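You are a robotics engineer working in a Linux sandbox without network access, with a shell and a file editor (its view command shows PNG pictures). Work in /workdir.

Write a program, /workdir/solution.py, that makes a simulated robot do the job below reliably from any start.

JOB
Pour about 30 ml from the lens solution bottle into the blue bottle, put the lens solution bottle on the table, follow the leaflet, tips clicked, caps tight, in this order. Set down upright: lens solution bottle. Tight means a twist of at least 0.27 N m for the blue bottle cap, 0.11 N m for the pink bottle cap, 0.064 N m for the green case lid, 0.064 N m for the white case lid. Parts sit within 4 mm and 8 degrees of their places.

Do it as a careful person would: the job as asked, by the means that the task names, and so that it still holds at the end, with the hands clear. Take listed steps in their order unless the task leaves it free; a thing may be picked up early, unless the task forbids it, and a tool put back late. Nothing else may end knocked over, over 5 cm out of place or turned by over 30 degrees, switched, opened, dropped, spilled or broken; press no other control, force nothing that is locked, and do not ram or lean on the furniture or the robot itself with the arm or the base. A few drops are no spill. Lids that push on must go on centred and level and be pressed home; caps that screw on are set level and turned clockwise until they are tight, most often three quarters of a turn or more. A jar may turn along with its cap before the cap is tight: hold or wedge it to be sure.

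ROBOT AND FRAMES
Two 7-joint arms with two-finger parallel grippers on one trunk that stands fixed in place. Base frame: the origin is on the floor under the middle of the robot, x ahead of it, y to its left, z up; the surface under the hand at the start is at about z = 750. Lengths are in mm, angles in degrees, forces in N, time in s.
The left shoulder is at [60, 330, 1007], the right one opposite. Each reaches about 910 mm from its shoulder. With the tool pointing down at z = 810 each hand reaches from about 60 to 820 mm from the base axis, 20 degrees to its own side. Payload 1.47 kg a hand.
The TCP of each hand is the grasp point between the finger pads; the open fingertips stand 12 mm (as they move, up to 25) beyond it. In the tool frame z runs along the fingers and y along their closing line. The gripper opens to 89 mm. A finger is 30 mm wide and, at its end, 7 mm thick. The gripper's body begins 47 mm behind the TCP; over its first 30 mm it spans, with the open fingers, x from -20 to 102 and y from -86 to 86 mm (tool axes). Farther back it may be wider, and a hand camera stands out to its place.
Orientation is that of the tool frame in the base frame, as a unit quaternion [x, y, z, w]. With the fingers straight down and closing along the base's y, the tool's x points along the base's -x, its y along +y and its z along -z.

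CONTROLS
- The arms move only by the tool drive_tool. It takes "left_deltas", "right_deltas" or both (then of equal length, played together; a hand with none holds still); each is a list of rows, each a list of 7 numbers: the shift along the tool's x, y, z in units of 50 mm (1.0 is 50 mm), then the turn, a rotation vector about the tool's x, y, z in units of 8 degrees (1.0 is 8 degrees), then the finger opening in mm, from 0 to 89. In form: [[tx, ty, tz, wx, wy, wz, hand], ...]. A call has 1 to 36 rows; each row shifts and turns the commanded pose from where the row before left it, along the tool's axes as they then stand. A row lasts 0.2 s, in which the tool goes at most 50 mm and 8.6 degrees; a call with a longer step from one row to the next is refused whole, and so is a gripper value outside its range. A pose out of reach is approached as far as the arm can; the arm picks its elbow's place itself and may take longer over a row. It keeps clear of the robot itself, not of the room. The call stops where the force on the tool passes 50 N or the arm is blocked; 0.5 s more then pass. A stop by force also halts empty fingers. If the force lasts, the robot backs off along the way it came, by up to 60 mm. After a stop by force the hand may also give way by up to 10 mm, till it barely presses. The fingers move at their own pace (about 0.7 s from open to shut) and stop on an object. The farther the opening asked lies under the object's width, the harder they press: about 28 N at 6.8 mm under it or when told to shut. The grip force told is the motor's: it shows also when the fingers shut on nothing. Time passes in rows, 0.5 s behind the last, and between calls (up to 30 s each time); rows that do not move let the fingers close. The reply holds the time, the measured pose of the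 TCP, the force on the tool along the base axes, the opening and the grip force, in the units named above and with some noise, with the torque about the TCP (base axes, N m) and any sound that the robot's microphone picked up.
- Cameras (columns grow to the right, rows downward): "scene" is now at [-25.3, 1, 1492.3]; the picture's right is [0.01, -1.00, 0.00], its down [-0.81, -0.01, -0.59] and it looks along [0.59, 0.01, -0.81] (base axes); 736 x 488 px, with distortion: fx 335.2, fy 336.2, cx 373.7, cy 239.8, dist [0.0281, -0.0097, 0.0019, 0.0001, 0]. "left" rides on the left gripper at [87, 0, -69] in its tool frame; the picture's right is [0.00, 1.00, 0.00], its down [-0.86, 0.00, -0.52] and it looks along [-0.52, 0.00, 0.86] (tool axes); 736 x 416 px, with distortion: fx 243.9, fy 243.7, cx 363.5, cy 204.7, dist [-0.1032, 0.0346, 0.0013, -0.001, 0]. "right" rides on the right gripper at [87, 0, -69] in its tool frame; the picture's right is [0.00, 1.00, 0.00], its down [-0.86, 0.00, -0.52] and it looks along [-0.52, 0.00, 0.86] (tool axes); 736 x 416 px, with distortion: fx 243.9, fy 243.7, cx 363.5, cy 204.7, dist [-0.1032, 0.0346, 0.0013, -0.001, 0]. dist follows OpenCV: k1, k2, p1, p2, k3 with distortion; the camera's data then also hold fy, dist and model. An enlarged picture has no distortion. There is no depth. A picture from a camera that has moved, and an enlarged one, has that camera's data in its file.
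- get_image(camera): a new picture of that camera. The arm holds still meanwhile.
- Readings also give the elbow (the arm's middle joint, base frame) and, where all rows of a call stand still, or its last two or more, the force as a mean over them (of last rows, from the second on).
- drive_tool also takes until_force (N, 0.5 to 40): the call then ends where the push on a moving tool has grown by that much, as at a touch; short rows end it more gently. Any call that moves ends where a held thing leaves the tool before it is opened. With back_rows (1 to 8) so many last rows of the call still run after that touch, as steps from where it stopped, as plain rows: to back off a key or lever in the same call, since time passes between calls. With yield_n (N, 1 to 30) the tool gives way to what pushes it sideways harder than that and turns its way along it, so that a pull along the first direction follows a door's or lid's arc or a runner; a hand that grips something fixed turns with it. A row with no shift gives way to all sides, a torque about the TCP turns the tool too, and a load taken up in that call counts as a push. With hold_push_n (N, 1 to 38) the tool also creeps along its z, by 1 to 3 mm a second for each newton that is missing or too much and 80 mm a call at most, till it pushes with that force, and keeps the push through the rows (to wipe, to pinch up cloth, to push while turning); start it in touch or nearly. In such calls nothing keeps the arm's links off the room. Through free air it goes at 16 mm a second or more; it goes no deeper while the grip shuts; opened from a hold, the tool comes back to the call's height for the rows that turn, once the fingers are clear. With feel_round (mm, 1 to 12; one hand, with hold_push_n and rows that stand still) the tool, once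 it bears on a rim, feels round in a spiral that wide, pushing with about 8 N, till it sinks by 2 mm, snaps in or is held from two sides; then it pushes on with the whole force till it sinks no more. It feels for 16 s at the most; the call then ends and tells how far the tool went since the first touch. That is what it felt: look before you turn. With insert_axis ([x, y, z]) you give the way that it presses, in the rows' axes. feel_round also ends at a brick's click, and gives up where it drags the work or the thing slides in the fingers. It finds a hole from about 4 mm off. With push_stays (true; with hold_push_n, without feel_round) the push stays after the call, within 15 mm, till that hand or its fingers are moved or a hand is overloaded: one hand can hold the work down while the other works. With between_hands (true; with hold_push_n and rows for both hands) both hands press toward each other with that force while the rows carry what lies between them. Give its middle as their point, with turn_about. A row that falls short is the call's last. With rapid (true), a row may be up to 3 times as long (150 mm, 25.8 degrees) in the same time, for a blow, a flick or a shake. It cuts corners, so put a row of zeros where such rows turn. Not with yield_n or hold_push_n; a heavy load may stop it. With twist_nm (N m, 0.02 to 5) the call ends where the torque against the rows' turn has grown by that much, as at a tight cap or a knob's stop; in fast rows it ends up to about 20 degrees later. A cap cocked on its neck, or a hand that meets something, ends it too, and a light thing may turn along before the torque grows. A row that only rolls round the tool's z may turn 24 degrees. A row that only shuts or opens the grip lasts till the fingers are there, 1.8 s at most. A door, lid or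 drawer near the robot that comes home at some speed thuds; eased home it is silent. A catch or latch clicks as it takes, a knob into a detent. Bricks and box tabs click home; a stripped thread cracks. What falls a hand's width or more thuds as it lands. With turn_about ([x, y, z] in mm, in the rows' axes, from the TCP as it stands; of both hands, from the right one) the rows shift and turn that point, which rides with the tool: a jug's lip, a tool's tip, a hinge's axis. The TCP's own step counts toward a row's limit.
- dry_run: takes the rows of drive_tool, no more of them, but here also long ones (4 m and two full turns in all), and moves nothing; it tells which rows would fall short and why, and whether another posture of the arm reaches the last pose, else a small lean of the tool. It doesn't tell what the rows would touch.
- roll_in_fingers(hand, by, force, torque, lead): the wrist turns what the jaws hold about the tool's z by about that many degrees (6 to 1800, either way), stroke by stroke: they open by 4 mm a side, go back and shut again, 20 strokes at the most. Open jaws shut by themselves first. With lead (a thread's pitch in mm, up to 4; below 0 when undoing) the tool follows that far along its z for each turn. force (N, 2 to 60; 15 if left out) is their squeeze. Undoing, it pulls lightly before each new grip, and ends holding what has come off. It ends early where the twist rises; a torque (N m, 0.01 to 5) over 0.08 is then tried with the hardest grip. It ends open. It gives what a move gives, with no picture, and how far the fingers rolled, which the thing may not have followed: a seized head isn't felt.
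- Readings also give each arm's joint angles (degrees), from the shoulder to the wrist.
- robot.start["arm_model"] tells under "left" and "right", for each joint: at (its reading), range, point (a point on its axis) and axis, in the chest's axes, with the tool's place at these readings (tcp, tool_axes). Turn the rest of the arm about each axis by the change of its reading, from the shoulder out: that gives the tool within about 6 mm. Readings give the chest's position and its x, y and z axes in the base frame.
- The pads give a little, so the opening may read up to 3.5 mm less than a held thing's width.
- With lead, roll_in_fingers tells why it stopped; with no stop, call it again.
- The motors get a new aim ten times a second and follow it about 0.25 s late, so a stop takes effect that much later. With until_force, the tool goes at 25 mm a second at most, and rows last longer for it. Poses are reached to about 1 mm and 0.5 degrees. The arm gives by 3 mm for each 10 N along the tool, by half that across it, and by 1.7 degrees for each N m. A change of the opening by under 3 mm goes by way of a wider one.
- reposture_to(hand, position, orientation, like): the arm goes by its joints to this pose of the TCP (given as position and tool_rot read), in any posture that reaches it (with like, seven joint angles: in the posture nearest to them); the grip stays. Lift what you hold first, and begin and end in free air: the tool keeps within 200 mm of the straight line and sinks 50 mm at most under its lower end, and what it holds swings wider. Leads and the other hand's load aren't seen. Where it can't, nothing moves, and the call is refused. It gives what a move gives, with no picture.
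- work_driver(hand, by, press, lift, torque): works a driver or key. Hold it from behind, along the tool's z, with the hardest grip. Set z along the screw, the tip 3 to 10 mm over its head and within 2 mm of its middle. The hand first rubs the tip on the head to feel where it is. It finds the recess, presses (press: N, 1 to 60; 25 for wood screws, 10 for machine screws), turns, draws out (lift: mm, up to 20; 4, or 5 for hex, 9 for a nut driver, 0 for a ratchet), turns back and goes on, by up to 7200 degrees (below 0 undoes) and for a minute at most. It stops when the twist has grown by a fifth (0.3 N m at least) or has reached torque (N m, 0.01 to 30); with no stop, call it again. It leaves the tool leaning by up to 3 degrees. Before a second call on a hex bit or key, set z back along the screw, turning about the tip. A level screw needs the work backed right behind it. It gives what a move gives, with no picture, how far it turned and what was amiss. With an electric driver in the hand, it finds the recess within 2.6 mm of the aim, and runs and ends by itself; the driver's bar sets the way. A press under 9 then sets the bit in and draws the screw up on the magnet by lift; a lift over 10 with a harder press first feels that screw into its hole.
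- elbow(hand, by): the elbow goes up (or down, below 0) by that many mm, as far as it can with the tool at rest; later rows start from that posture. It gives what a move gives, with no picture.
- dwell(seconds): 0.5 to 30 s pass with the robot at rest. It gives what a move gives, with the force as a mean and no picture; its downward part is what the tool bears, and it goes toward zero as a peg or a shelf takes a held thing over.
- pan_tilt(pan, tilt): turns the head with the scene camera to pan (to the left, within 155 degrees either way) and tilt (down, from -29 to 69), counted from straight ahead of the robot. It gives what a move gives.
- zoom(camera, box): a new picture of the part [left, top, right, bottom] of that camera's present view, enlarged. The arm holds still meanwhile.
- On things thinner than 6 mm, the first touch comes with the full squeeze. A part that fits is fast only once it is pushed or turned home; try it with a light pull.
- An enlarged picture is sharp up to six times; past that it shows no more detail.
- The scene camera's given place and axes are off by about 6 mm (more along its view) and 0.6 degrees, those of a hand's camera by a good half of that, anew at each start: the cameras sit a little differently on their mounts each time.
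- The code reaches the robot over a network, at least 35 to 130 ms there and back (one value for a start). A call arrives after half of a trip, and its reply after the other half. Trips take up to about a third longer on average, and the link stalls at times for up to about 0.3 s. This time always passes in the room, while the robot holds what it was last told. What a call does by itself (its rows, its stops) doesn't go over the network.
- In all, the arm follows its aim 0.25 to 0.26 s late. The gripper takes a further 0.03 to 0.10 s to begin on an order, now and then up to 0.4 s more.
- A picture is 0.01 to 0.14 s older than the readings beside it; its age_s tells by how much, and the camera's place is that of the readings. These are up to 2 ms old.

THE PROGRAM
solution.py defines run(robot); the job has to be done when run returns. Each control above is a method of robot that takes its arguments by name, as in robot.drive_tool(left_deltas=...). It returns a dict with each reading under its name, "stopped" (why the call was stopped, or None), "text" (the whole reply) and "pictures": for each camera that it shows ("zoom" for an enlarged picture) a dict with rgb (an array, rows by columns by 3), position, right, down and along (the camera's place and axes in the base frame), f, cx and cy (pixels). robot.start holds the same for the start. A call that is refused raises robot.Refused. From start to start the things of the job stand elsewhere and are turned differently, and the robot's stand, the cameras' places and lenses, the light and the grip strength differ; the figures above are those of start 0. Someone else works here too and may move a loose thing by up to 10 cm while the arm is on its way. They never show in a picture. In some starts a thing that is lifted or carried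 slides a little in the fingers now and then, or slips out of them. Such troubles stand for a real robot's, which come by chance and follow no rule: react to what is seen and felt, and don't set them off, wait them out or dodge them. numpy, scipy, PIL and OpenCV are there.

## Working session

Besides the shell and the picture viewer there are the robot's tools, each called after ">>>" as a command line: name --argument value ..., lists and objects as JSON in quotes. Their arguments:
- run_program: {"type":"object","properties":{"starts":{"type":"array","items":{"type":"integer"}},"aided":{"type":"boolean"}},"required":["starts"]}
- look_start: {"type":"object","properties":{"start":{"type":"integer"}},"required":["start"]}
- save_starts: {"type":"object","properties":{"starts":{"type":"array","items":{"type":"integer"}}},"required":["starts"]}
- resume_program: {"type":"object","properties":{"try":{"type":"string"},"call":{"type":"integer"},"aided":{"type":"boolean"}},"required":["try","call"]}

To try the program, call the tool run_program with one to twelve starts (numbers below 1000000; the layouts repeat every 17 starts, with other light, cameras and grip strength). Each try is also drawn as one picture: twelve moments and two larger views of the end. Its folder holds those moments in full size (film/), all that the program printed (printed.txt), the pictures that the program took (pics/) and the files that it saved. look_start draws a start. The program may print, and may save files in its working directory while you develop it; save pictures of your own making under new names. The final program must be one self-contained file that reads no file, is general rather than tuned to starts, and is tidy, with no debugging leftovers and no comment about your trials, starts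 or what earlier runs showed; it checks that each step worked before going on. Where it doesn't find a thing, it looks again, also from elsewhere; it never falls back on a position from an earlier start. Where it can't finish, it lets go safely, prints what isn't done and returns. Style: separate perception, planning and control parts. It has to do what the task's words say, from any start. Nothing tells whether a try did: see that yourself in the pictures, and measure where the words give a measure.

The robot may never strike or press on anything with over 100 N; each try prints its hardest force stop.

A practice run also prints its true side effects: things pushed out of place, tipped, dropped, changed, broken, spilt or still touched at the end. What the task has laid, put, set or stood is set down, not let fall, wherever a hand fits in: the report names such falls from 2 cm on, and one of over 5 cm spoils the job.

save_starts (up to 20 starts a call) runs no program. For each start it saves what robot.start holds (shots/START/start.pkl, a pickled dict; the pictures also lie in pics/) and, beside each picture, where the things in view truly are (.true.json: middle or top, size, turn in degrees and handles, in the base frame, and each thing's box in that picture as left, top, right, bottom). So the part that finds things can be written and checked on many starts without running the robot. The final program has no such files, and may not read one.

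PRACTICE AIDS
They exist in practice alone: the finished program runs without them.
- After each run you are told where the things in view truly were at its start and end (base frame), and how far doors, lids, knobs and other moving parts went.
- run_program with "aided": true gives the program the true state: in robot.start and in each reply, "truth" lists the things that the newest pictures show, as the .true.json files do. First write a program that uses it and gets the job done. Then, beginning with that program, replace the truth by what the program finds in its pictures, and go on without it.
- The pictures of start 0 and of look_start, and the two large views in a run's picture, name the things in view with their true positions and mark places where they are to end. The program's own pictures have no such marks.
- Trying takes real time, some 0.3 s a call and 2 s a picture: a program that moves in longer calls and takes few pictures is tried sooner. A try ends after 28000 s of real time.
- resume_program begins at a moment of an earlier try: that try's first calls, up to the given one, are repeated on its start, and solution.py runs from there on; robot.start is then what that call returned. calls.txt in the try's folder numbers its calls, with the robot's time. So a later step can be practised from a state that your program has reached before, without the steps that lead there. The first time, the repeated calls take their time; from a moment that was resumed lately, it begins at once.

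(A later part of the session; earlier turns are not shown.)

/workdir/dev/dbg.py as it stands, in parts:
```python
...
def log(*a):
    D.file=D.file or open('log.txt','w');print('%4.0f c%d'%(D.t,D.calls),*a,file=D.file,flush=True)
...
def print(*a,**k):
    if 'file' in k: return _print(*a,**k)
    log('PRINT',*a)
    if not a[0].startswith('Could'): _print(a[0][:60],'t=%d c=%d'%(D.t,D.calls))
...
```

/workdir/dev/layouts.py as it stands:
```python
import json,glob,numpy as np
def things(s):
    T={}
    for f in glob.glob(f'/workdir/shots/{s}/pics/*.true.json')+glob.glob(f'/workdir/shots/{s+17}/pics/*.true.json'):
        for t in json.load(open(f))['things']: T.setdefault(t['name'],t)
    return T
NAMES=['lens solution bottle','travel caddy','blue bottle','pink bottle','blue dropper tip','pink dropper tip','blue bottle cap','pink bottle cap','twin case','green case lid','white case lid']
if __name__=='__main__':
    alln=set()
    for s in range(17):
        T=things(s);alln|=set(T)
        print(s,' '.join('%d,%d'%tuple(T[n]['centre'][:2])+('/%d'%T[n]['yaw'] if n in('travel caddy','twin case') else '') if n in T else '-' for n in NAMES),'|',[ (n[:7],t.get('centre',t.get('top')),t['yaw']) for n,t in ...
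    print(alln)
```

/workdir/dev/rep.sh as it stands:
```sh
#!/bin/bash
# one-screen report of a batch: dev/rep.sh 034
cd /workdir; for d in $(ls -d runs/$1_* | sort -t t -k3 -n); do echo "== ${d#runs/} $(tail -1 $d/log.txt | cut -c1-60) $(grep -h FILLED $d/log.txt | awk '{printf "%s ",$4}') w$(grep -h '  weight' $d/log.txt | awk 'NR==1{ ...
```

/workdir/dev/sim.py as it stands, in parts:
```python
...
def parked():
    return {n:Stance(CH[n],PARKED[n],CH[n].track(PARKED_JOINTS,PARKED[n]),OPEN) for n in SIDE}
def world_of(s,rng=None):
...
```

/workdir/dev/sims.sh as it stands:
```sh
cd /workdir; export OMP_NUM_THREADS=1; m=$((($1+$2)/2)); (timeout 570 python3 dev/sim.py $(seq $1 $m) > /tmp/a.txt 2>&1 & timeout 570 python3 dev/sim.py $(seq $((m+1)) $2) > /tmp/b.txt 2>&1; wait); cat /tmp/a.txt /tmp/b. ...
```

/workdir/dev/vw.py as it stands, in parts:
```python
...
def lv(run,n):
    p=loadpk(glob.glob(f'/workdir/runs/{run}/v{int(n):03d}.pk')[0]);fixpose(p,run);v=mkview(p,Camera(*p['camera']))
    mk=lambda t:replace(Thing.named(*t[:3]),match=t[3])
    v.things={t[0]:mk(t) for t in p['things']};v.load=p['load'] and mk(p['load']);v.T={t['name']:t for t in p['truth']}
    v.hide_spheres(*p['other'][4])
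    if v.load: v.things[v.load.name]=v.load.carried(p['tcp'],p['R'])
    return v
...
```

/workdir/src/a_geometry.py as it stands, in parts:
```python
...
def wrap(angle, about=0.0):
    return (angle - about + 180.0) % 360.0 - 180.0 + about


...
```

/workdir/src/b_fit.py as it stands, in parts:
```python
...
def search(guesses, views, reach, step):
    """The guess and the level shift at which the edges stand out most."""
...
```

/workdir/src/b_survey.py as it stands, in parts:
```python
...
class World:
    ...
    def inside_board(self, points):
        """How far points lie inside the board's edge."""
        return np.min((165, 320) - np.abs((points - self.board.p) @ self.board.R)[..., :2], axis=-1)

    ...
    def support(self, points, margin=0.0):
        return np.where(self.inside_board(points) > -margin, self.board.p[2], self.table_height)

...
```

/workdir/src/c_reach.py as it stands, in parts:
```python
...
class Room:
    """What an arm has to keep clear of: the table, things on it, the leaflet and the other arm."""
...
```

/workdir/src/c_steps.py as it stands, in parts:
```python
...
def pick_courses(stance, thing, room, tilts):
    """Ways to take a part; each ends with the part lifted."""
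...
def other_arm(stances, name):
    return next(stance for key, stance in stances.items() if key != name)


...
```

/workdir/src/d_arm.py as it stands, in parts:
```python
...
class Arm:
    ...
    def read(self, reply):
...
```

```bash
cd /workdir && bash dev/sims.sh 0 16 | cut -c1-230
```

```text
0 C528,-57/166 lens h90 ->222,416 pour h20 1.0 w-80 0.2 1s| L, R, L, R, L, R l-88/76 3.4 60 2.8 l-96/76 3.5 90 2.3 7s, R, R l18, R l18, 16s
1 C382,-191/47 lens h100 ->254,396 pour h9 1.0 w-80 0.2 2s| R, L, L, R, L, Lrelay r144/76 4.4 60 2.9 l-112/76 3.1 90 2.2 9s, R, L l18, R r24, 16s
2 C383,-11/97 lens h99 ->243,407 pour h40 1.0 w-80 0.2 1s| L, R, R, L, L, R r119/76 4.0 60 2.8 l-128/76 3.9 60 2.9, R, L r18 6s, L r18, 17s
3 C549,-150/91 lens h120 ->237,404 pour h0 2.0 w-80 0.2 1s| R, R, L, L, L, R r95/76 3.2 60 3.5 l-96/76 3.1 60 2.7 6s, L, R r18, R r18, 14s
4 C543,-29/-93 lens h139 ->236,404 pour h0 1.1 w-80 0.2 2s| R, R, R, R, L, R l-88/76 3.5 90 2.7 r88/76 3.3 90 2.3 7s, R, R l18, R l24, 15s
5 C459,-80/85 lens h90 ->258,393 pour h19 1.0 w-80 0.2 1s| R, R, L, R, L, R r112/76 3.8 60 2.8 l-104/76 3.5 90 2.2 5s, L, L l18, R l18, 13s
6 C317,-65/-118 lens h100 ->223,407 pour h20 1.0 w-80 0.2 1s| L, R, R, R, L, R l-136/76 3.4 60 2.8 r160/76 4.0 90 2.5 6s, L, L l18, R l24, 14s
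7 C368,-164/23 lens h90 ->210,411 pour h9 1.0 w-80 0.2 2s| L, L, L, R, L, R r128/76 4.7 60 3.4 l-112/76 3.0 90 2.2 6s, R, R l18, R l24, 13s
8 C337,-72/14 lens h110 ->241,398 pour h29 1.2 w-80 0.2 1s| L, L, L, R, R, L r120/76 4.9 60 3.7 l-128/76 3.0 60 2.7 7s, L, L l18, R l24, 15s
9 C366,-95/-92 lens h110 ->249,401 pour h-10 2.6 w-80 0.2 1s| L, L, R, L, R, R l-120/76 3.0 90 2.5 r119/76 3.5 60 3.0, R, L l18, R l18, 13s
10 C419,-11/-90 lens h70 ->228,411 pour h0 1.0 w-80 0.2 1s| R, L, NO blue tip relay relay, R, L, L l-120/76 3.0 60 2.8 r120/76 3.0 60 2.8, L, R l18, R l24, 14s
11 C444,57/161 lens h-90 ->233,402 pour h-70 1.0 w-50 1.4 5s| L, L, L, R, L, R r111/76 3.0 90 2.5 l-120/76 3.5 60 2.8 7s, L, R l18, L l24, 21s
12 C426,-85/-130 lens h69 ->216,421 pour h9 1.0 w-80 0.2 2s| L, R, L, R, L, R l-104/76 3.4 90 2.2 r112/76 3.5 60 2.8 6s, R, L l18, R l24, 13s
13 C360,-129/-177 lens h120 ->228,417 pour h20 1.4 w-80 0.4 1s| R, L, R, R, L, R l-112/76 3.5 90 2.2 l-104/76 4.9 90 2.2 6s, R, R l18, L l24, 14s
14 C353,-125/-91 lens h100 ->230,398 pour h0 1.2 w-69 0.5 2s| L, L, L, R, L, L l-120/76 3.0 90 2.4 r136/76 3.5 60 3.2 6s, R, R l18, R l24, 14s
15 C380,-67/-16 lens h90 ->241,397 pour h-40 1.1 w70 0.4 2s| R, R, L, R, R, R l-112/76 4.1 90 2.4 l-120/76 3.2 90 2.6 6s, L, L l18, R l24, 14s
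16 C283,-45/-88 lens h99 ->251,392 pour h30 1.0 w-80 0.2 2s| L, L, L, R, R, L l-136/76 3.4 60 3.1 r160/76 3.7 90 2.6 7s, R, L l18, L l24, 15s
```

```bash
cd /workdir && cat > dev/t21.py <<'E'
exec(open('/workdir/dev/sim.py').read().split("if __name__")[0])
W=world_of(10);S=parked();t=W.things['blue tip'];print(t.p,W.board.p,W.board.yaw,W.support(t.p),W.inside_board(t.p))
for n in S: print([round(c.cost,1) for c in itertools.islice(pick_courses(S[n],t,Room(W,other_arm(S,n),[t.name]),(0,)),3)])
E
python3 dev/t21.py
```

```text
[274. 206. 738.] [474. -11. 758.] 0.0 750.0 -35.0
[]
[]
```

>>> run_program --starts '[3,7,10,12,13,14,15,16,17,18,21,22]' --aided true

```text
start 3: the program ran to its end; ended at 2287 s after 1674 calls; force stops 0; side effects: none; picture: runs/035_start3/film.png
truly, at the start (base frame, mm): lens solution bottle middle [408.0, 343.0, 828.0], turned 0.0 degrees; blue bottle middle [417.0, -125.0, 796.0], turned 6.0 degrees; table top [665.0, 30.0, 750.0], turned -90.0 degrees; travel caddy middle [549.0, -150.0, 772.0], turned 91.0 degrees; pink bottle middle [300.0, -69.0, 796.0], turned -24.0 degrees; twin case middle [524.0, 197.0, 767.0], turned -84.0 degrees; blue dropper tip middle [423.0, 246.0, 770.0], turned 93.0 degrees; blue bottle cap middle [461.0, 191.0, 775.0], turned -9.0 degrees; pink dropper tip middle [443.0, 0.0, 770.0], turned 146.0 degrees; pink bottle cap middle [373.0, -250.0, 775.0], turned -6.0 degrees; green case lid middle [577.0, -29.0, 764.0], turned -121.0 degrees; white case lid middle [499.0, 71.0, 764.0], turned -110.0 degrees
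truly, at the end (base frame, mm): lens solution bottle middle [687.0, 336.0, 828.0], turned -74.0 degrees; blue bottle middle [528.0, -168.0, 800.0], turned 26.0 degrees; table top [665.0, 30.0, 750.0], turned -90.0 degrees; travel caddy middle [564.0, -142.0, 772.0], turned 65.0 degrees; pink bottle middle [559.0, -99.0, 800.0], turned -72.0 degrees; twin case middle [589.0, -153.0, 788.0], turned 64.0 degrees; blue bottle cap middle [528.0, -168.0, 842.0], turned -114.0 degrees; pink bottle cap middle [559.0, -99.0, 842.0], turned -116.0 degrees; green case lid middle [580.0, -170.0, 794.0], turned -18.0 degrees; white case lid middle [500.0, 71.0, 764.0], turned -110.0 degrees
truly, parts that move: lens solution bottle flip lid turns from 0 (shut) to 150 (open) degrees: -0 at the start, -0 to -0 on the way, -0 at the end
Not done: tighten the green lid; seat the white lid; tighten t=2286 c=1674

start 7: the program ran to its end; ended at 1702 s after 1203 calls; force stops 0; side effects: none; picture: runs/035_start7/film.png
truly, at the start (base frame, mm): lens solution bottle middle [445.0, 311.0, 828.0], turned 167.0 degrees; blue bottle middle [441.0, 19.0, 796.0], turned -61.0 degrees; table top [665.0, -20.0, 750.0], turned -90.0 degrees; travel caddy middle [368.0, -164.0, 772.0], turned 23.0 degrees; pink bottle middle [260.0, -314.0, 796.0], turned 169.0 degrees; twin case middle [555.0, -127.0, 767.0], turned -86.0 degrees; blue dropper tip middle [268.0, 18.0, 770.0], turned -103.0 degrees; blue bottle cap middle [337.0, 81.0, 775.0], turned 173.0 degrees; pink dropper tip middle [363.0, -399.0, 770.0], turned -178.0 degrees; pink bottle cap middle [395.0, -322.0, 775.0], turned 34.0 degrees; green case lid middle [339.0, -294.0, 764.0], turned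 74.0 degrees; white case lid middle [531.0, -269.0, 764.0], turned 177.0 degrees; cream work board middle [412.0, -171.0, 754.0], turned -88.0 degrees
truly, at the end (base frame, mm): lens solution bottle middle [607.0, 271.0, 828.0], turned 117.0 degrees; blue bottle middle [325.0, -160.0, 800.0], turned -50.0 degrees; table top [665.0, -20.0, 750.0], turned -90.0 degrees; travel caddy middle [368.0, -166.0, 772.0], turned 23.0 degrees; pink bottle middle [394.0, -131.0, 800.0], turned -111.0 degrees; twin case middle [379.0, -191.0, 788.0], turned 21.0 degrees; blue bottle cap middle [325.0, -160.0, 842.0], turned 75.0 degrees; pink dropper tip middle [394.0, -131.0, 843.0], turned -128.0 degrees; pink bottle cap middle [394.0, -131.0, 842.0], turned -16.0 degrees; green case lid middle [362.0, -198.0, 794.0], turned -28.0 degrees; white case lid middle [397.0, -184.0, 794.0], turned -45.0 degrees
truly, parts that move: lens solution bottle flip lid turns from 0 (shut) to 150 (open) degrees: -0 at the start, -0 to -0 on the way, -0 at the end
The job is done. t=1701 c=1203

start 10: the program ran to its end; ended at 1102 s after 670 calls; force stops 0; side effects: none; picture: runs/035_start10/film.png
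truly, at the start (base frame, mm): lens solution bottle middle [498.0, 467.0, 828.0], turned 84.0 degrees; blue bottle middle [330.0, -29.0, 796.0], turned 151.0 degrees; table top [715.0, 130.0, 750.0], turned -90.0 degrees; travel caddy middle [419.0, -11.0, 772.0], turned -90.0 degrees; pink bottle middle [318.0, 73.0, 796.0], turned -7.0 degrees; twin case middle [538.0, 181.0, 767.0], turned -45.0 degrees; blue dropper tip middle [274.0, 206.0, 758.0], turned 130.0 degrees; blue bottle cap middle [530.0, 75.0, 775.0], turned 47.0 degrees; pink dropper tip middle [345.0, -280.0, 770.0], turned 144.0 degrees; pink bottle cap middle [622.0, 42.0, 775.0], turned 137.0 degrees; green case lid middle [577.0, -117.0, 764.0], turned 176.0 degrees; white case lid middle [480.0, -249.0, 764.0], turned 74.0 degrees; cream work board middle [474.0, -11.0, 754.0], turned -90.0 degrees
truly, at the end (base frame, mm): lens solution bottle middle [700.0, 400.0, 828.0], turned 84.0 degrees; blue bottle middle [441.0, 27.0, 800.0], turned -168.0 degrees; table top [715.0, 130.0, 750.0], turned -90.0 degrees; travel caddy middle [419.0, -11.0, 772.0], turned -90.0 degrees; pink bottle middle [442.0, -48.0, 800.0], turned -87.0 degrees; twin case middle [538.0, 181.0, 767.0], turned -45.0 degrees; blue dropper tip middle [369.0, 216.0, 771.0], turned -53.0 degrees; blue bottle cap middle [530.0, 75.0, 775.0], turned 47.0 degrees; pink dropper tip middle [345.0, -280.0, 770.0], turned 144.0 degrees; pink bottle cap middle [622.0, 42.0, 775.0], turned 137.0 degrees; green case lid middle [577.0, -117.0, 764.0], turned 176.0 degrees; white case lid middle [480.0, -249.0, 764.0], turned 74.0 degrees
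truly, parts that move: lens solution bottle flip lid turns from 0 (shut) to 150 (open) degrees: -0 at the start, -0 to -0 on the way, -0 at the end; kitchen scale tare button slides from 0 (shut) to 2 (open) mm: -0 at the start, -0 to -0 on the way, -0 at the end
Not done: seat the blue tip; seat the pink tip; seat the blu t=1101 c=670

start 12: the program ran to its end; ended at 1640 s after 1215 calls; force stops 0; side effects: none; picture: runs/035_start12/film.png
truly, at the start (base frame, mm): lens solution bottle middle [534.0, 370.0, 828.0], turned 122.0 degrees; blue bottle middle [593.0, 122.0, 796.0], turned -20.0 degrees; table top [765.0, 30.0, 750.0], turned -90.0 degrees; travel caddy middle [426.0, -85.0, 772.0], turned -130.0 degrees; pink bottle middle [537.0, -342.0, 796.0], turned 14.0 degrees; twin case middle [615.0, -66.0, 767.0], turned -21.0 degrees; blue dropper tip middle [648.0, 33.0, 770.0], turned -58.0 degrees; blue bottle cap middle [557.0, 191.0, 775.0], turned -73.0 degrees; pink dropper tip middle [633.0, -299.0, 770.0], turned 110.0 degrees; pink bottle cap middle [611.0, -155.0, 775.0], turned 147.0 degrees; green case lid middle [401.0, 117.0, 764.0], turned -20.0 degrees; white case lid middle [464.0, -310.0, 764.0], turned 43.0 degrees
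truly, at the end (base frame, mm): lens solution bottle middle [766.0, 336.0, 828.0], turned 72.0 degrees; blue bottle middle [467.0, -74.0, 800.0], turned -24.0 degrees; table top [765.0, 30.0, 750.0], turned -90.0 degrees; travel caddy middle [426.0, -87.0, 772.0], turned -134.0 degrees; pink bottle middle [415.0, -130.0, 800.0], turned 50.0 degrees; twin case middle [407.0, -68.0, 788.0], turned -135.0 degrees; blue bottle cap middle [467.0, -74.0, 842.0], turned -163.0 degrees; pink bottle cap middle [415.0, -130.0, 842.0], turned 43.0 degrees; green case lid middle [420.0, -54.0, 794.0], turned 94.0 degrees; white case lid middle [393.0, -81.0, 794.0], turned -159.0 degrees
truly, parts that move: lens solution bottle flip lid turns from 0 (shut) to 150 (open) degrees: -0 at the start, -0 to -0 on the way, -0 at the end
The job is done. t=1639 c=1215

start 13: the program ran to its end; ended at 1788 s after 1269 calls; force stops 0; side effects: none; picture: runs/035_start13/film.png
truly, at the start (base frame, mm): lens solution bottle middle [409.0, 348.0, 828.0], turned -49.0 degrees; blue bottle middle [576.0, -11.0, 796.0], turned -14.0 degrees; table top [665.0, 30.0, 750.0], turned -90.0 degrees; travel caddy middle [360.0, -129.0, 772.0], turned -177.0 degrees; pink bottle middle [438.0, 4.0, 796.0], turned 12.0 degrees; twin case middle [523.0, -207.0, 767.0], turned -169.0 degrees; blue dropper tip middle [291.0, 199.0, 770.0], turned -151.0 degrees; blue bottle cap middle [420.0, 218.0, 775.0], turned 163.0 degrees; pink dropper tip middle [383.0, -288.0, 770.0], turned 25.0 degrees; pink bottle cap middle [461.0, -349.0, 775.0], turned 9.0 degrees; green case lid middle [324.0, -2.0, 764.0], turned 42.0 degrees; white case lid middle [523.0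, 48.0, 764.0], turned 86.0 degrees; cream work board middle [426.0, -97.0, 754.0], turned -90.0 degrees; lens solution bottle flip lid middle [569.0, 339.0, 771.0], turned to -0.0 degrees (shut 0.0, open 150.0); lens solution bottle cap middle [570.0, 339.0, 759.0], turned -92.0 degrees
truly, at the end (base frame, mm): lens solution bottle middle [653.0, 304.0, 828.0], turned -139.0 degrees; blue bottle middle [392.0, -155.0, 800.0], turned -60.0 degrees; table top [665.0, 30.0, 750.0], turned -90.0 degrees; travel caddy middle [355.0, -131.0, 772.0], turned 176.0 degrees; pink bottle middle [315.0, -151.0, 800.0], turned 15.0 degrees; twin case middle [356.0, -104.0, 788.0], turned 174.0 degrees; blue bottle cap middle [392.0, -155.0, 842.0], turned 69.0 degrees; pink bottle cap middle [315.0, -151.0, 842.0], turned -89.0 degrees; green case lid middle [375.0, -106.0, 794.0], turned 104.0 degrees; white case lid middle [338.0, -102.0, 794.0], turned 176.0 degrees
truly, parts that move: lens solution bottle flip lid turns from 0 (shut) to 150 (open) degrees: -0 at the start, -0 to -0 on the way, -0 at the end
The job is done. t=1787 c=1269

start 14: the program ran to its end; ended at 1620 s after 1199 calls; force stops 0; side effects: none; picture: runs/035_start14/film.png
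truly, at the start (base frame, mm): lens solution bottle middle [398.0, 319.0, 828.0], turned 125.0 degrees; blue bottle middle [263.0, 9.0, 796.0], turned -84.0 degrees; table top [665.0, -20.0, 750.0], turned -90.0 degrees; travel caddy middle [353.0, -125.0, 772.0], turned -91.0 degrees; pink bottle middle [253.0, -177.0, 796.0], turned 16.0 degrees; twin case middle [519.0, -135.0, 767.0], turned -173.0 degrees; blue dropper tip middle [504.0, 59.0, 770.0], turned -109.0 degrees; blue bottle cap middle [536.0, 6.0, 775.0], turned 44.0 degrees; pink dropper tip middle [318.0, -241.0, 770.0], turned -58.0 degrees; pink bottle cap middle [295.0, -317.0, 775.0], turned 96.0 degrees; green case lid middle [505.0, -306.0, 764.0], turned 18.0 degrees; white case lid middle [446.0, -122.0, 764.0], turned -31.0 degrees; cream work board middle [408.0, -126.0, 754.0], turned -91.0 degrees; lens solution bottle flip lid middle [592.0, 318.0, 771.0], turned to -0.0 degrees (shut 0.0, open 150.0)
truly, at the end (base frame, mm): lens solution bottle middle [654.0, 289.0, 828.0], turned 65.0 degrees; blue bottle middle [377.0, -90.0, 800.0], turned -47.0 degrees; table top [665.0, -20.0, 750.0], turned -90.0 degrees; travel caddy middle [353.0, -128.0, 772.0], turned -93.0 degrees; pink bottle middle [373.0, -167.0, 800.0], turned -42.0 degrees; twin case middle [326.0, -127.0, 788.0], turned -95.0 degrees; blue dropper tip middle [377.0, -90.0, 843.0], turned -110.0 degrees; blue bottle cap middle [377.0, -90.0, 842.0], turned -46.0 degrees; pink dropper tip middle [373.0, -167.0, 843.0], turned -66.0 degrees; pink bottle cap middle [373.0, -167.0, 842.0], turned 29.0 degrees; green case lid middle [327.0, -108.0, 794.0], turned 174.0 degrees; white case lid middle [324.0, -146.0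, 794.0], turned -22.0 degrees
truly, parts that move: lens solution bottle flip lid turns from 0 (shut) to 150 (open) degrees: -0 at the start, -0 to -0 on the way, -0 at the end
The job is done. t=1619 c=1199

start 15: the program ran to its end; ended at 1741 s after 1272 calls; force stops 0; side effects: none; picture: runs/035_start15/film.png
truly, at the start (base frame, mm): lens solution bottle middle [442.0, 316.0, 828.0], turned 160.0 degrees; blue bottle middle [332.0, -196.0, 796.0], turned -91.0 degrees; table top [715.0, -20.0, 750.0], turned -90.0 degrees; travel caddy middle [380.0, -67.0, 772.0], turned -16.0 degrees; pink bottle middle [571.0, -245.0, 796.0], turned -146.0 degrees; twin case middle [595.0, 25.0, 767.0], turned -105.0 degrees; blue dropper tip middle [335.0, 44.0, 770.0], turned -15.0 degrees; blue bottle cap middle [585.0, -143.0, 775.0], turned -162.0 degrees; pink dropper tip middle [524.0, -85.0, 770.0], turned -176.0 degrees; pink bottle cap middle [318.0, -288.0, 775.0], turned 54.0 degrees; green case lid middle [319.0, 136.0, 764.0], turned -21.0 degrees; white case lid middle [425.0, -230.0, 764.0], turned -39.0 degrees; cream work board middle [477.0, -93.0, 754.0], turned -92.0 degrees
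truly, at the end (base frame, mm): lens solution bottle middle [718.0, 318.0, 828.0], turned 119.0 degrees; blue bottle middle [351.0, -38.0, 800.0], turned -82.0 degrees; table top [715.0, -20.0, 750.0], turned -90.0 degrees; travel caddy middle [382.0, -70.0, 772.0], turned -16.0 degrees; pink bottle middle [425.0, -59.0, 800.0], turned -157.0 degrees; twin case middle [376.0, -96.0, 788.0], turned -17.0 degrees; blue dropper tip middle [351.0, -38.0, 843.0], turned -16.0 degrees; blue bottle cap middle [351.0, -38.0, 842.0], turned 113.0 degrees; pink dropper tip middle [425.0, -59.0, 843.0], turned -176.0 degrees; pink bottle cap middle [425.0, -59.0, 842.0], turned -8.0 degrees; green case lid middle [357.0, -91.0, 794.0], turned 7.0 degrees; white case lid middle [394.0, -102.0, 794.0], turned 49.0 degrees
truly, parts that move: lens solution bottle flip lid turns from 0 (shut) to 150 (open) degrees: -0 at the start, -0 to -0 on the way, -0 at the end; outlet switch turns from -6 (shut) to 6 (open) degrees: -6 at the start, -6 to -6 on the way, -6 at the end
The job is done. t=1740 c=1272

start 16: the program ran to its end; ended at 1936 s after 1416 calls; force stops 0; side effects: none; picture: runs/035_start16/film.png
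truly, at the start (base frame, mm): lens solution bottle middle [449.0, 402.0, 828.0], turned -180.0 degrees; blue bottle middle [318.0, 138.0, 796.0], turned -150.0 degrees; table top [665.0, 80.0, 750.0], turned -90.0 degrees; travel caddy middle [283.0, -45.0, 772.0], turned -88.0 degrees; pink bottle middle [459.0, 85.0, 796.0], turned 36.0 degrees; twin case middle [548.0, -172.0, 767.0], turned -2.0 degrees; blue dropper tip middle [496.0, 216.0, 770.0], turned -146.0 degrees; blue bottle cap middle [529.0, -61.0, 775.0], turned -11.0 degrees; pink dropper tip middle [354.0, -332.0, 770.0], turned 100.0 degrees; pink bottle cap middle [536.0, 53.0, 775.0], turned 132.0 degrees; green case lid middle [444.0, 167.0, 764.0], turned 70.0 degrees; white case lid middle [377.0, 128.0, 764.0], turned 27.0 degrees; cream work board middle [419.0, -40.0, 754.0], turned -93.0 degrees
truly, at the end (base frame, mm): lens solution bottle middle [671.0, 369.0, 828.0], turned 119.0 degrees; blue bottle middle [308.0, -11.0, 800.0], turned -106.0 degrees; table top [665.0, 80.0, 750.0], turned -90.0 degrees; travel caddy middle [282.0, -48.0, 772.0], turned -96.0 degrees; pink bottle middle [301.0, -88.0, 800.0], turned -49.0 degrees; twin case middle [255.0, -45.0, 788.0], turned -97.0 degrees; blue bottle cap middle [308.0, -11.0, 842.0], turned -90.0 degrees; pink bottle cap middle [301.0, -88.0, 842.0], turned 35.0 degrees; green case lid middle [257.0, -26.0, 794.0], turned 39.0 degrees; white case lid middle [378.0, 128.0, 764.0], turned 27.0 degrees
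truly, parts that move: lens solution bottle flip lid turns from 0 (shut) to 150 (open) degrees: -0 at the start, -0 to -0 on the way, -0 at the end
Not done: tighten the green lid; seat the white lid; tighten t=1935 c=1416

start 17: the program ran to its end; ended at 1637 s after 1225 calls; force stops 0; side effects: none; picture: runs/035_start17/film.png
truly, at the start (base frame, mm): lens solution bottle middle [443.0, 334.0, 828.0], turned -104.0 degrees; blue bottle middle [518.0, 91.0, 796.0], turned 172.0 degrees; table top [665.0, -20.0, 750.0], turned -90.0 degrees; travel caddy middle [528.0, -57.0, 772.0], turned 166.0 degrees; pink bottle middle [376.0, -293.0, 796.0], turned -144.0 degrees; twin case middle [556.0, -181.0, 767.0], turned -163.0 degrees; blue dropper tip middle [268.0, 41.0, 770.0], turned -136.0 degrees; blue bottle cap middle [377.0, 160.0, 775.0], turned -54.0 degrees; pink dropper tip middle [509.0, -278.0, 770.0], turned -179.0 degrees; pink bottle cap middle [450.0, -203.0, 775.0], turned 153.0 degrees; green case lid middle [278.0, -46.0, 764.0], turned 96.0 degrees; white case lid middle [418.0, -409.0, 764.0], turned 57.0 degrees; cream work board middle [416.0, -144.0, 754.0], turned -90.0 degrees
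truly, at the end (base frame, mm): lens solution bottle middle [655.0, 304.0, 828.0], turned -154.0 degrees; blue bottle middle [560.0, -88.0, 800.0], turned 150.0 degrees; table top [665.0, -20.0, 750.0], turned -90.0 degrees; travel caddy middle [529.0, -57.0, 772.0], turned 165.0 degrees; pink bottle middle [487.0, -68.0, 800.0], turned -76.0 degrees; twin case middle [537.0, -31.0, 788.0], turned 163.0 degrees; blue bottle cap middle [560.0, -88.0, 842.0], turned -139.0 degrees; pink bottle cap middle [487.0, -68.0, 842.0], turned 61.0 degrees; green case lid middle [555.0, -36.0, 794.0], turned 153.0 degrees; white case lid middle [518.0, -25.0, 794.0], turned 134.0 degrees
truly, parts that move: lens solution bottle flip lid turns from 0 (shut) to 150 (open) degrees: -0 at the start, -0 to -0 on the way, -0 at the end
The job is done. t=1637 c=1225

start 18: the program ran to its end; ended at 1834 s after 1367 calls; force stops 0; side effects: none; picture: runs/035_start18/film.png
truly, at the start (base frame, mm): lens solution bottle middle [431.0, 258.0, 828.0], turned -125.0 degrees; blue bottle middle [397.0, -56.0, 796.0], turned 9.0 degrees; table top [665.0, -70.0, 750.0], turned -90.0 degrees; travel caddy middle [382.0, -191.0, 772.0], turned 47.0 degrees; pink bottle middle [318.0, 31.0, 796.0], turned -110.0 degrees; twin case middle [557.0, -108.0, 767.0], turned -14.0 degrees; blue dropper tip middle [285.0, 139.0, 770.0], turned -135.0 degrees; blue bottle cap middle [480.0, 2.0, 775.0], turned 116.0 degrees; pink dropper tip middle [443.0, -312.0, 770.0], turned 122.0 degrees; pink bottle cap middle [264.0, -352.0, 775.0], turned 121.0 degrees; green case lid middle [556.0, -19.0, 764.0], turned -82.0 degrees; white case lid middle [527.0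, -242.0, 764.0], turned -49.0 degrees; cream work board middle [416.0, -172.0, 754.0], turned -93.0 degrees
truly, at the end (base frame, mm): lens solution bottle middle [671.0, 224.0, 828.0], turned 170.0 degrees; blue bottle middle [342.0, -203.0, 800.0], turned -142.0 degrees; table top [665.0, -70.0, 750.0], turned -90.0 degrees; travel caddy middle [384.0, -191.0, 772.0], turned 44.0 degrees; pink bottle middle [396.0, -149.0, 800.0], turned -62.0 degrees; twin case middle [404.0, -210.0, 788.0], turned 42.0 degrees; blue dropper tip middle [342.0, -203.0, 843.0], turned -124.0 degrees; blue bottle cap middle [342.0, -203.0, 842.0], turned 23.0 degrees; pink dropper tip middle [396.0, -149.0, 843.0], turned 134.0 degrees; pink bottle cap middle [396.0, -149.0, 842.0], turned 78.0 degrees; green case lid middle [390.0, -223.0, 794.0], turned 28.0 degrees; white case lid middle [418.0, -197.0, 794.0], turned -82.0 degrees
truly, parts that move: lens solution bottle flip lid turns from 0 (shut) to 150 (open) degrees: -0 at the start, -0 to -0 on the way, -0 at the end
The job is done. t=1834 c=1367

start 21: the program ran to its end; ended at 1693 s after 1143 calls; force stops 0; side effects: none; picture: runs/035_start21/film.png
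truly, at the start (base frame, mm): lens solution bottle middle [367.0, 256.0, 828.0], turned -132.0 degrees; blue bottle middle [365.0, -92.0, 796.0], turned 149.0 degrees; table top [665.0, -70.0, 750.0], turned -90.0 degrees; travel caddy middle [543.0, -29.0, 772.0], turned -93.0 degrees; pink bottle middle [417.0, -226.0, 796.0], turned 55.0 degrees; twin case middle [504.0, -285.0, 767.0], turned 67.0 degrees; blue dropper tip middle [554.0, -148.0, 770.0], turned 29.0 degrees; blue bottle cap middle [435.0, 130.0, 775.0], turned 63.0 degrees; pink dropper tip middle [457.0, -357.0, 770.0], turned 7.0 degrees; pink bottle cap middle [291.0, -157.0, 775.0], turned 47.0 degrees; green case lid middle [392.0, -148.0, 764.0], turned 180.0 degrees; white case lid middle [257.0, -61.0, 764.0], turned 68.0 degrees; cream work board middle [418.0, -164.0, 754.0], turned -91.0 degrees
truly, at the end (base frame, mm): lens solution bottle middle [653.0, 241.0, 828.0], turned 119.0 degrees; blue bottle middle [567.0, 5.0, 800.0], turned -173.0 degrees; travel caddy middle [542.0, -30.0, 772.0], turned -95.0 degrees; pink bottle middle [561.0, -70.0, 800.0], turned 141.0 degrees; twin case middle [515.0, -28.0, 788.0], turned -97.0 degrees; blue dropper tip middle [567.0, 5.0, 843.0], turned 27.0 degrees; blue bottle cap middle [567.0, 5.0, 842.0], turned -25.0 degrees; pink dropper tip middle [561.0, -70.0, 843.0], turned 1.0 degrees; pink bottle cap middle [561.0, -70.0, 842.0], turned -48.0 degrees; green case lid middle [517.0, -10.0, 794.0], turned -34.0 degrees; white case lid middle [513.0, -47.0, 794.0], turned -103.0 degrees
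truly, parts that move: lens solution bottle flip lid turns from 0 (shut) to 150 (open) degrees: -0 at the start, -0 to -0 on the way, -0 at the end; outlet switch turns from -6 (shut) to 6 (open) degrees: -6 at the start, -6 to -6 on the way, -6 at the end
The job is done. t=1692 c=1143

start 22: the program ran to its end; ended at 1658 s after 1094 calls; force stops 0; side effects: none; picture: runs/035_start22/film.png
truly, at the start (base frame, mm): lens solution bottle middle [488.0, 308.0, 828.0], turned 126.0 degrees; blue bottle middle [366.0, -18.0, 796.0], turned -46.0 degrees; table top [715.0, -20.0, 750.0], turned -90.0 degrees; travel caddy middle [459.0, -80.0, 772.0], turned 85.0 degrees; pink bottle middle [618.0, -169.0, 796.0], turned -74.0 degrees; twin case middle [571.0, 181.0, 767.0], turned 160.0 degrees; blue dropper tip middle [463.0, 62.0, 770.0], turned 66.0 degrees; blue bottle cap middle [535.0, 89.0, 775.0], turned -92.0 degrees; pink dropper tip middle [352.0, -371.0, 770.0], turned -31.0 degrees; pink bottle cap middle [562.0, -224.0, 775.0], turned 99.0 degrees; green case lid middle [474.0, 165.0, 764.0], turned 175.0 degrees; white case lid middle [431.0, -270.0, 764.0], turned 90.0 degrees; cream work board middle [476.0, -89.0, 754.0], turned -93.0 degrees
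truly, at the end (base frame, mm): lens solution bottle middle [718.0, 304.0, 828.0], turned 76.0 degrees; blue bottle middle [435.0, -117.0, 800.0], turned -6.0 degrees; table top [715.0, -20.0, 750.0], turned -90.0 degrees; travel caddy middle [461.0, -80.0, 772.0], turned 85.0 degrees; pink bottle middle [442.0, -40.0, 800.0], turned -126.0 degrees; twin case middle [488.0, -84.0, 788.0], turned 83.0 degrees; blue dropper tip middle [435.0, -117.0, 843.0], turned 41.0 degrees; blue bottle cap middle [435.0, -117.0, 842.0], turned -177.0 degrees; pink dropper tip middle [442.0, -40.0, 843.0], turned 7.0 degrees; pink bottle cap middle [442.0, -40.0, 842.0], turned 8.0 degrees; green case lid middle [486.0, -102.0, 794.0], turned -38.0 degrees; white case lid middle [490.0, -65.0, 794.0], turned 86.0 degrees
truly, parts that move: lens solution bottle flip lid turns from 0 (shut) to 150 (open) degrees: -0 at the start, -0 to -0 on the way, -0 at the end
The job is done. t=1658 c=1094
```

```bash
cd /workdir; bash dev/rep.sh 035 135 9 | grep -v "MOVED.*\(tip\|bottle\|case\)"
```

```text
== 035_start3 2287 c1674 PRINT Not done: tighten the green lid; seat the w 29.1  w31
1110 c800 seat the case at attempt 1: the case does not go in
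1300 c975 seat the case at attempt 2: the case does not go in
1574 c1199 MOVED travel caddy [ 549. -151. 772.] -> [ 553. -150. 772.] tilt 0
== 035_start7 1702 c1203 PRINT The job is done. 26.9  w32
 659 c426 seat the pink cap at attempt 1: the pink cap is not where it was
== 035_start10 1102 c670 PRINT Not done: seat the blue tip; seat the pink t 30.0  w37
 502 c296 refit m0.89 at [273.9 206.12 758.5 ] err [-0.1 0.12 0.5 ] lean 124/124
 502 c296 seat the blue tip at attempt 1: the blue tip does not rest as it seemed to
 604 c377 refit m0.65 at [368.93 216.32 770.5 ] err [-0.07 0.32 -0.5 ] lean 70/57
 624 c386 refit m0.96 at [368.06 210.91 766.5 ] err [-0.94 -5.09 -4.5 ] lean 124/57
 624 c386 seat the blue tip at attempt 2: the blue tip does not rest as it seemed to
 703 c432 refit m0.54 at [368.07 217.22 770.5 ] err [-0.93 1.22 -0.5 ] lean 70/57
 703 c432 seat the blue tip at attempt 3: the blue tip is not where it was
 780 c479 refit m0.83 at [367.48 210.33 766.5 ] err [-1.52 -5.67 -4.5 ] lean 124/57
 780 c479 seat the blue tip at attempt 4: the blue tip does not rest as it seemed to
== 035_start12 1640 c1215 PRINT The job is done. 29.5  w31
1064 c783 ! stopped in row 9 (right hand): the held thing left the tool
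1064 c783 seat the case at attempt 1: the case slipped out of the fingers
== 035_start13 1788 c1269 PRINT The job is done. 29.1  w32
1238 c872 seat the case at attempt 1: the case does not go in
1702 c1213 MOVED travel caddy [ 358. -128. 772.] -> [ 355. -131. 772.] tilt 0
== 035_start14 1620 c1199 PRINT The job is done. 30.9  w29
== 035_start15 1741 c1272 PRINT The job is done. 26.9  w25
 511 c307 seat the blue tip at attempt 1: the blue tip is not where it was
== 035_start16 1936 c1416 PRINT Not done: tighten the green lid; seat the w 35.3  w37
1322 c1026 tighten the green lid at attempt 1: the caddy is not where it was
1431 c1100 tighten the green lid at attempt 2: the caddy is not where it was
1528 c1165 tighten the green lid at attempt 3: the green lid is not where it was
1619 c1225 tighten the green lid at attempt 4: the green lid is not where it was
1696 c1272 tighten the green lid at attempt 5: the green lid is not where it was
1775 c1319 tighten the green lid at attempt 6: the green lid is not where it was
== 035_start17 1637 c1225 PRINT The job is done. 30.4  w27
1342 c1002 seat the white lid at attempt 1: the white lid has shifted in the fingers
== 035_start18 1834 c1367 PRINT The job is done. 31.3  w34
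 514 c322 ! left hand out of reach, approached as far as the arm can: row 1 (row 1: the arm would meet the robot's body; short by 4.0 m
 514 c323 seat the blue tip at attempt 1: the left arm cannot reach
 633 c403 seat the pink tip at attempt 1: the pink tip is not where it was
1539 c1145 MOVED travel caddy [ 381. -191. 772.] -> [ 384. -192. 772.] tilt 0
== 035_start21 1692 c1143 PRINT The job is done. 30.0  w31
 108 c68 find the parts at attempt 1: the views of the caddy do not agree
 290 c194 pour 30 ml into the blue bottle at attempt 1: there is no room for the left hand
== 035_start22 1658 c1094 PRINT The job is done. 29.5  w32
 528 c316 seat the blue tip at attempt 1: the blue tip slipped out of the fingers
 529 c318 ! stopped in row 1 (left hand): the held thing left the tool
 529 c318 seat the blue tip at attempt 2: the left arm was held up: stopped in row 1 (left hand): the held thing left the tool
```

```bash
cd /workdir && sed -n '/STEP seat the case/,$p' runs/035_start3/log.txt | grep -v "MOVED.*\(tip\|bottle\|case\)\|touch False\|SETBACK" | cut -c1-150 | awk '/touch True/{printf "%s ", $0 ~ /short/ ? substr($0,index($0,"short")+6,22) : ""; next}{print}' | head -70
```

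```text
 960 c632 STEP seat the case
 960 c636 take case left h7 t0 cost 0.1
 967 c640  v102 see case m0.96 at [524.27 197.13 767.  ] err [0.27 0.13 0.  ] lean 0/0 yaw 0.4 moved 2.6
 972 c644  v103 see case m0.93 at [523.98 197.08 767.  ] err [-0.02  0.08  0.  ] lean 0/0 yaw 0.4 moved 0.3
 974 c645   grip 62.9 27.6 [-0.12 -0.01  0.07]
 987 c654  v105 see caddy m0.96 at [ 548.3  -150.74  771.72] err [ 0.3   0.26 -0.28] lean 0/0 yaw 0.4 moved 0.6
 987 c655  v106 load case True m0.58/0.90 s-2.4 true [ 0.46 -0.62  1.38] lean 0/0 w 62.4
[ 0.43  0.59 18.16] F   997 c665  v107 load case True m0.59/0.90 s0.1 true [ 0.83 -0.23  2.08] lean 0/0 w 62.4
[ 0.53 -0.91 17.96] F  1002 c671  v108 load case True m0.57/0.90 s-0.0 true [-0.08  0.46  1.88] lean 0/0 w 62.4
[ 0.13  0.19 17.96] F  1007 c677  v109 load case True m0.65/0.90 s0.0 true [0.36 0.31 1.88] lean 0/0 w 62.4
[ 0.83  0.19 17.96] F  1016 c688  v110 load case True m0.58/0.90 s0.1 true [ 0.63 -0.    1.98] lean 0/1 w 62.4
[ 0.53 -0.71 17.96] F  1024 c697  v111 load case True m0.60/0.90 s0.1 true [ 0.5  -0.27  1.88] lean 0/0 w 62.4
[ 0.93 -1.01 17.96] F  1033 c708  v112 load case True m0.59/0.90 s-0.1 true [ 0.07 -0.18  1.88] lean 0/0 w 62.4
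[-0.27  0.49 17.86] F  1042 c719  v113 load case True m0.63/0.90 s0.1 true [ 0.05 -0.21  1.88] lean 1/0 w 62.4
[ 0.23 -0.71 17.96] F  1051 c730  v114 load case True m0.59/0.90 s-0.0 true [ 0.41 -0.4   1.87] lean 0/0 w 62.4
[-0.47 -0.21 17.76] F  1056 c736  v115 load case True m0.65/0.90 s-0.0 true [0.58 0.34 1.58] lean 1/1 w 62.4
[ 1.13  0.09 17.76] F  1063 c745  v116 load case True m0.55/0.90 s-0.2 true [ 0.24 -0.09  1.88] lean 0/1 w 62.4
[ 0.63 -0.21 17.86] F  1072 c756  v117 load case True m0.55/0.90 s-0.2 true [ 0.67 -0.15  1.78] lean 0/0 w 62.4
[-0.07 -0.71 17.46] F  1079 c764  v118 load case True m0.61/0.90 s-0.2 true [ 0.29 -0.43  1.38] lean 0/1 w 62.4
[-0.17 -0.11 17.46] F  1084 c770  v119 load case True m0.62/0.90 s-0.2 true [0.48 0.47 1.38] lean 0/1 w 62.4
[ 0.33 -0.21 17.46] F  1093 c781  v120 load case True m0.59/0.90 s-0.4 true [ 0.09 -0.53  1.38] lean 0/2 w 62.4
[ 0.83 -0.21 17.86] F  1102 c792  v121 load case False m0.52/0.90 s-0.4 true [ 0.57 -0.34  1.78] lean 0/1 w 62.4
[-0.17 -0.21 17.56] F  1107 c798  v122 load case True m0.59/0.90 s-0.5 true [ 0.95 -0.28  1.58] lean 0/0 w 62.4
1110 c800 PRINT Could not seat the case at attempt 1: the case does not go in
1129 c815 survey caddy 0/0.96 white lid 2/0.88 green lid 104/0.86 lens bottle 0/0.81 blue bottle 1/1.00 pink bottle 0/1.00 blue tip 1/1.00 pink tip 0/
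1129 c815 put_down case
1129 c816  v126 load case False m0.49/0.90 s3.8 true [-0.37 -0.38  1.48] lean 0/0 w 62.4
[-0.07 -1.34 26.58] F  1143 c824  v127 see case m0.99 at [ 414.  -145.2  767. ] err [ 0.  -0.2  0. ] lean 0/0 yaw 0.5 moved 0.1
1156 c832 take case right h-7 t0 cost 0.7
1163 c836  v128 see case m0.96 at [ 413.42 -144.86  767.  ] err [-0.58  0.14  0.  ] lean 0/0 yaw 0.2 moved 0.7
1168 c840  v129 see case m0.86 at [ 413.53 -145.05  767.  ] err [-0.47 -0.05  0.  ] lean 0/0 yaw -0.0 moved 0.2
1171 c843   grip 62.9 27.7 [ 0.12 -0.06  0.26]
1179 c851  v131 see caddy m0.93 at [ 548.45 -150.51  771.72] err [ 0.45  0.49 -0.28] lean 0/0 yaw 0.0 moved 0.3
1179 c852  v132 load case True m0.60/0.86 s0.4 true [-0.24 -0.37 -1.7 ] lean 0/0 w 62.9
[ 0.61 -0.12 14.68] F  1187 c858  v133 load case True m0.58/0.86 s0.4 true [-0.3 -0.4 -1.4] lean 0/0 w 62.9
[ 0.51  0.48 14.68] F  1196 c869  v134 load case True m0.56/0.86 s0.4 true [-0.02  0.34 -1.4 ] lean 0/0 w 62.9
[ 0.71  0.18 14.68] F  1202 c875  v135 load case True m0.58/0.86 s0.4 true [ 0.26 -0.34 -1.4 ] lean 0/0 w 62.9
[ 0.81 -0.52 14.68] F  1208 c881  v136 load case True m0.57/0.86 s0.4 true [ 0.36  0.36 -1.4 ] lean 0/0 w 62.2
[ 0.01 -0.62 14.48] F  1214 c887  v137 load case True m0.56/0.86 s0.4 true [-0.44  0.06 -1.6 ] lean 0/1 w 62.2
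[ 0.71 -0.12 14.88] F  1221 c894  v138 load case True m0.57/0.86 s0.3 true [ 0.46  0.06 -1.4 ] lean 0/0 w 62.2
[ 1.61 -0.92 14.68] F  1231 c905  v139 load case True m0.58/0.86 s0.3 true [-0.04  0.22 -1.4 ] lean 0/1 w 62.2
[ 0.21  0.58 14.68] F  1241 c916  v140 load case True m0.57/0.86 s0.3 true [-0.04  0.02 -1.4 ] lean 0/0 w 62.2
[ 0.61  0.28 14.48] F  1248 c923  v141 load case True m0.55/0.86 s0.3 true [ 0.54 -0.46 -1.6 ] lean 0/0 w 62.2
[ 0.41 -0.12 14.38] F  1254 c929  v142 load case False m0.50/0.86 s0.3 true [ 0.18  0.14 -1.7 ] lean 0/1 w 62.2
[ 0.51 -0.32 14.58] F  1260 c935  v143 load case False m0.51/0.86 s0.3 true [ 0.58  0.04 -1.6 ] lean 0/0 w 62.2
[ 0.71  0.58 14.08] F  1268 c943  v144 load case True m0.58/0.86 s0.1 true [ 0.56 -0.14 -1.8 ] lean 0/2 w 62.2
[ 0.91 -0.02 13.88] F  1274 c949  v145 load case True m0.56/0.86 s0.1 true [ 0.16 -0.66 -1.9 ] lean 0/2 w 62.2
[ 1.51  0.08 14.38] F  1283 c959  v146 load case True m0.58/0.86 s0.1 true [-0.38  0.09 -1.4 ] lean 0/2 w 62.2
[ 0.61 -0.72 14.38] F  1290 c967  v147 load case True m0.55/0.86 s0.3 true [-0.08  0.4  -1.7 ] lean 0/0 w 62.2
[ 0.41  0.38 14.38] F  1296 c973  v148 load case False m0.51/0.86 s0.3 true [-0.58 -0.14 -1.7 ] lean 0/0 w 62.2
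1300 c975 PRINT Could not seat the case at attempt 2: the case does not go in
1319 c990 survey caddy 1/0.93 white lid 1/0.79 green lid 1/0.61 lens bottle 2/0.61 blue bottle 1/1.00 pink bottle 1/1.00 blue tip 1/1.00 pink tip 1/1.
1319 c990 put_down case
1319 c991  v152 load case True m0.58/0.86 s0.3 true [ 0.12  0.06 -2.5 ] lean 0/0 w 62.2
[ 0.37 -0.62 23.2 ] F  1333 c999  v153 see case m0.95 at [ 526.04 -304.42  767.  ] err [0.04 0.58 0.  ] lean 0/0 yaw -0.3 moved 0.4
1341 c1004 take case right h-6 t0 cost 0.3
1347 c1008  v154 see case m0.97 at [ 526.23 -304.26  767.  ] err [0.23 0.74 0.  ] lean 0/0 yaw -0.2 moved 0.2
1351 c1012  v155 see case m0.88 at [ 525.84 -304.11  767.  ] err [-0.16  0.89  0.  ] lean 0/0 yaw -0.2 moved 0.4
1355 c1015   grip 62.6 28.1 [-0.51 -0.07  1.73]
1363 c1023  v157 see caddy m0.89 at [ 548.65 -150.35  771.72] err [-0.35  0.65 -0.28] lean 0/0 yaw 0.1 moved 0.2
1363 c1024  v158 load case True m0.92/0.91 s-0.2 true [ 0.71 -0.46 -0.09] lean 1/1 w 62.6
[-0.24 -0.84  8.98] F  1374 c1032   inserted [-0.18 -0.9   0.18]
1378 c1036  v159 see case m0.92 at [ 575.54 -151.13  787.72] err [-0.46 -0.13 -0.28] lean 0/0 yaw -0.3 moved 0.8
1384 c1039 STEP seat the green lid
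1384 c1041 take green lid right h30 t0 cost 0.5
1392 c1045  v160 see green lid m0.97 at [576.46 -28.72 764.5 ] err [-0.54  0.28  0.5 ] lean 0/0 moved 1.3
1396 c1049  v161 see green lid m0.95 at [576.45 -28.56 764.5 ] err [-0.55  0.44  0.5 ] lean 0/0 moved 0.2
1400 c1053   grip 30.3 27.9 [ 0.02 -0.17  0.15]
1409 c1061  v163 see cup m0.97 at [ 575.86 -170.46  787.72] moved 0.5
1409 c1062  v164 load green lid True m1.00/0.96 s-0.0 true [-0.31  0.01 -1.2 ] lean 0/1 w 30.3
```

```bash
cd /workdir && python3 dev/vw.py 4 035_3:104:case 035_3:106:case 035_3:109:case 035_3:130:case 035_3:132:case 035_3:135:case 035_3:156:case 035_3:158:case; python3 - <<'E'
exec(open('/workdir/dev/vw.py').read().split("if __name__")[0])
import re
for d in sorted(glob.glob('/workdir/runs/03[45]*')):
    run=d.split('/')[-1];o=[];k=0
    for l in open(d+'/log.txt'):
        if 'take case' in l: k=0;h=l.split()[4:6]
        m=re.search(r'v(\d+) load case (\w+) (\S+)',l)
        if m and not k:
            k=1;v=lv(run,m[1]);t=v.things['case'];o.append('%s %s dyaw %.1f |'%(h,m[3],wrap(v.T['twin case']['yaw']-t.yaw)))
    print(run,*o)
E
```

```text
034_start0 ['right', 'h-73'] m0.87/0.88 dyaw 0.4 |
034_start1 ['right', 'h75'] m0.81/0.92 dyaw -0.2 |
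034_start10
034_start11 ['left', 'h36'] m0.95/0.92 dyaw -0.9 |
034_start2 ['right', 'h71'] m0.87/0.94 dyaw 0.3 |
034_start3 ['left', 'h6'] m0.42/0.91 dyaw 11.5 | ['left', 'h-168'] m0.95/0.86 dyaw 0.5 |
034_start4 ['right', 'h-23'] m0.95/0.91 dyaw -0.7 |
034_start5 ['left', 'h70'] m0.84/0.87 dyaw 0.3 |
034_start6 ['left', 'h-57'] m0.90/0.67 dyaw -1.5 |
034_start7 ['left', 'h-174'] m0.85/0.93 dyaw -0.0 |
034_start8 ['left', 'h43'] m0.81/0.90 dyaw 0.7 |
034_start9 ['right', 'h36'] m0.89/0.92 dyaw -0.3 |
035_start10
035_start12 ['right', 'h92'] m0.86/0.85 dyaw 0.3 |
035_start13 ['right', 'h-79'] m0.94/0.92 dyaw 1.4 | ['right', 'h99'] m0.93/0.89 dyaw -0.0 |
035_start14 ['right', 'h-83'] m0.89/0.95 dyaw -0.8 |
035_start15 ['left', 'h-14'] m0.81/0.88 dyaw 1.4 |
035_start16 ['right', 'h86'] m0.91/0.91 dyaw 0.9 |
035_start17 ['right', 'h-73'] m0.88/0.88 dyaw -0.2 |
035_start18 ['right', 'h76'] m0.83/0.88 dyaw -0.5 |
035_start21 ['right', 'h-24'] m0.93/0.91 dyaw 0.5 |
035_start22 ['left', 'h70'] m0.88/0.90 dyaw 0.3 |
035_start3 ['left', 'h7'] m0.58/0.90 dyaw -7.0 | ['right', 'h-7'] m0.60/0.86 dyaw -6.3 | ['right', 'h-6'] m0.92/0.91 dyaw 0.1 |
035_start7 ['left', 'h-173'] m0.88/0.93 dyaw 0.1 |
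```

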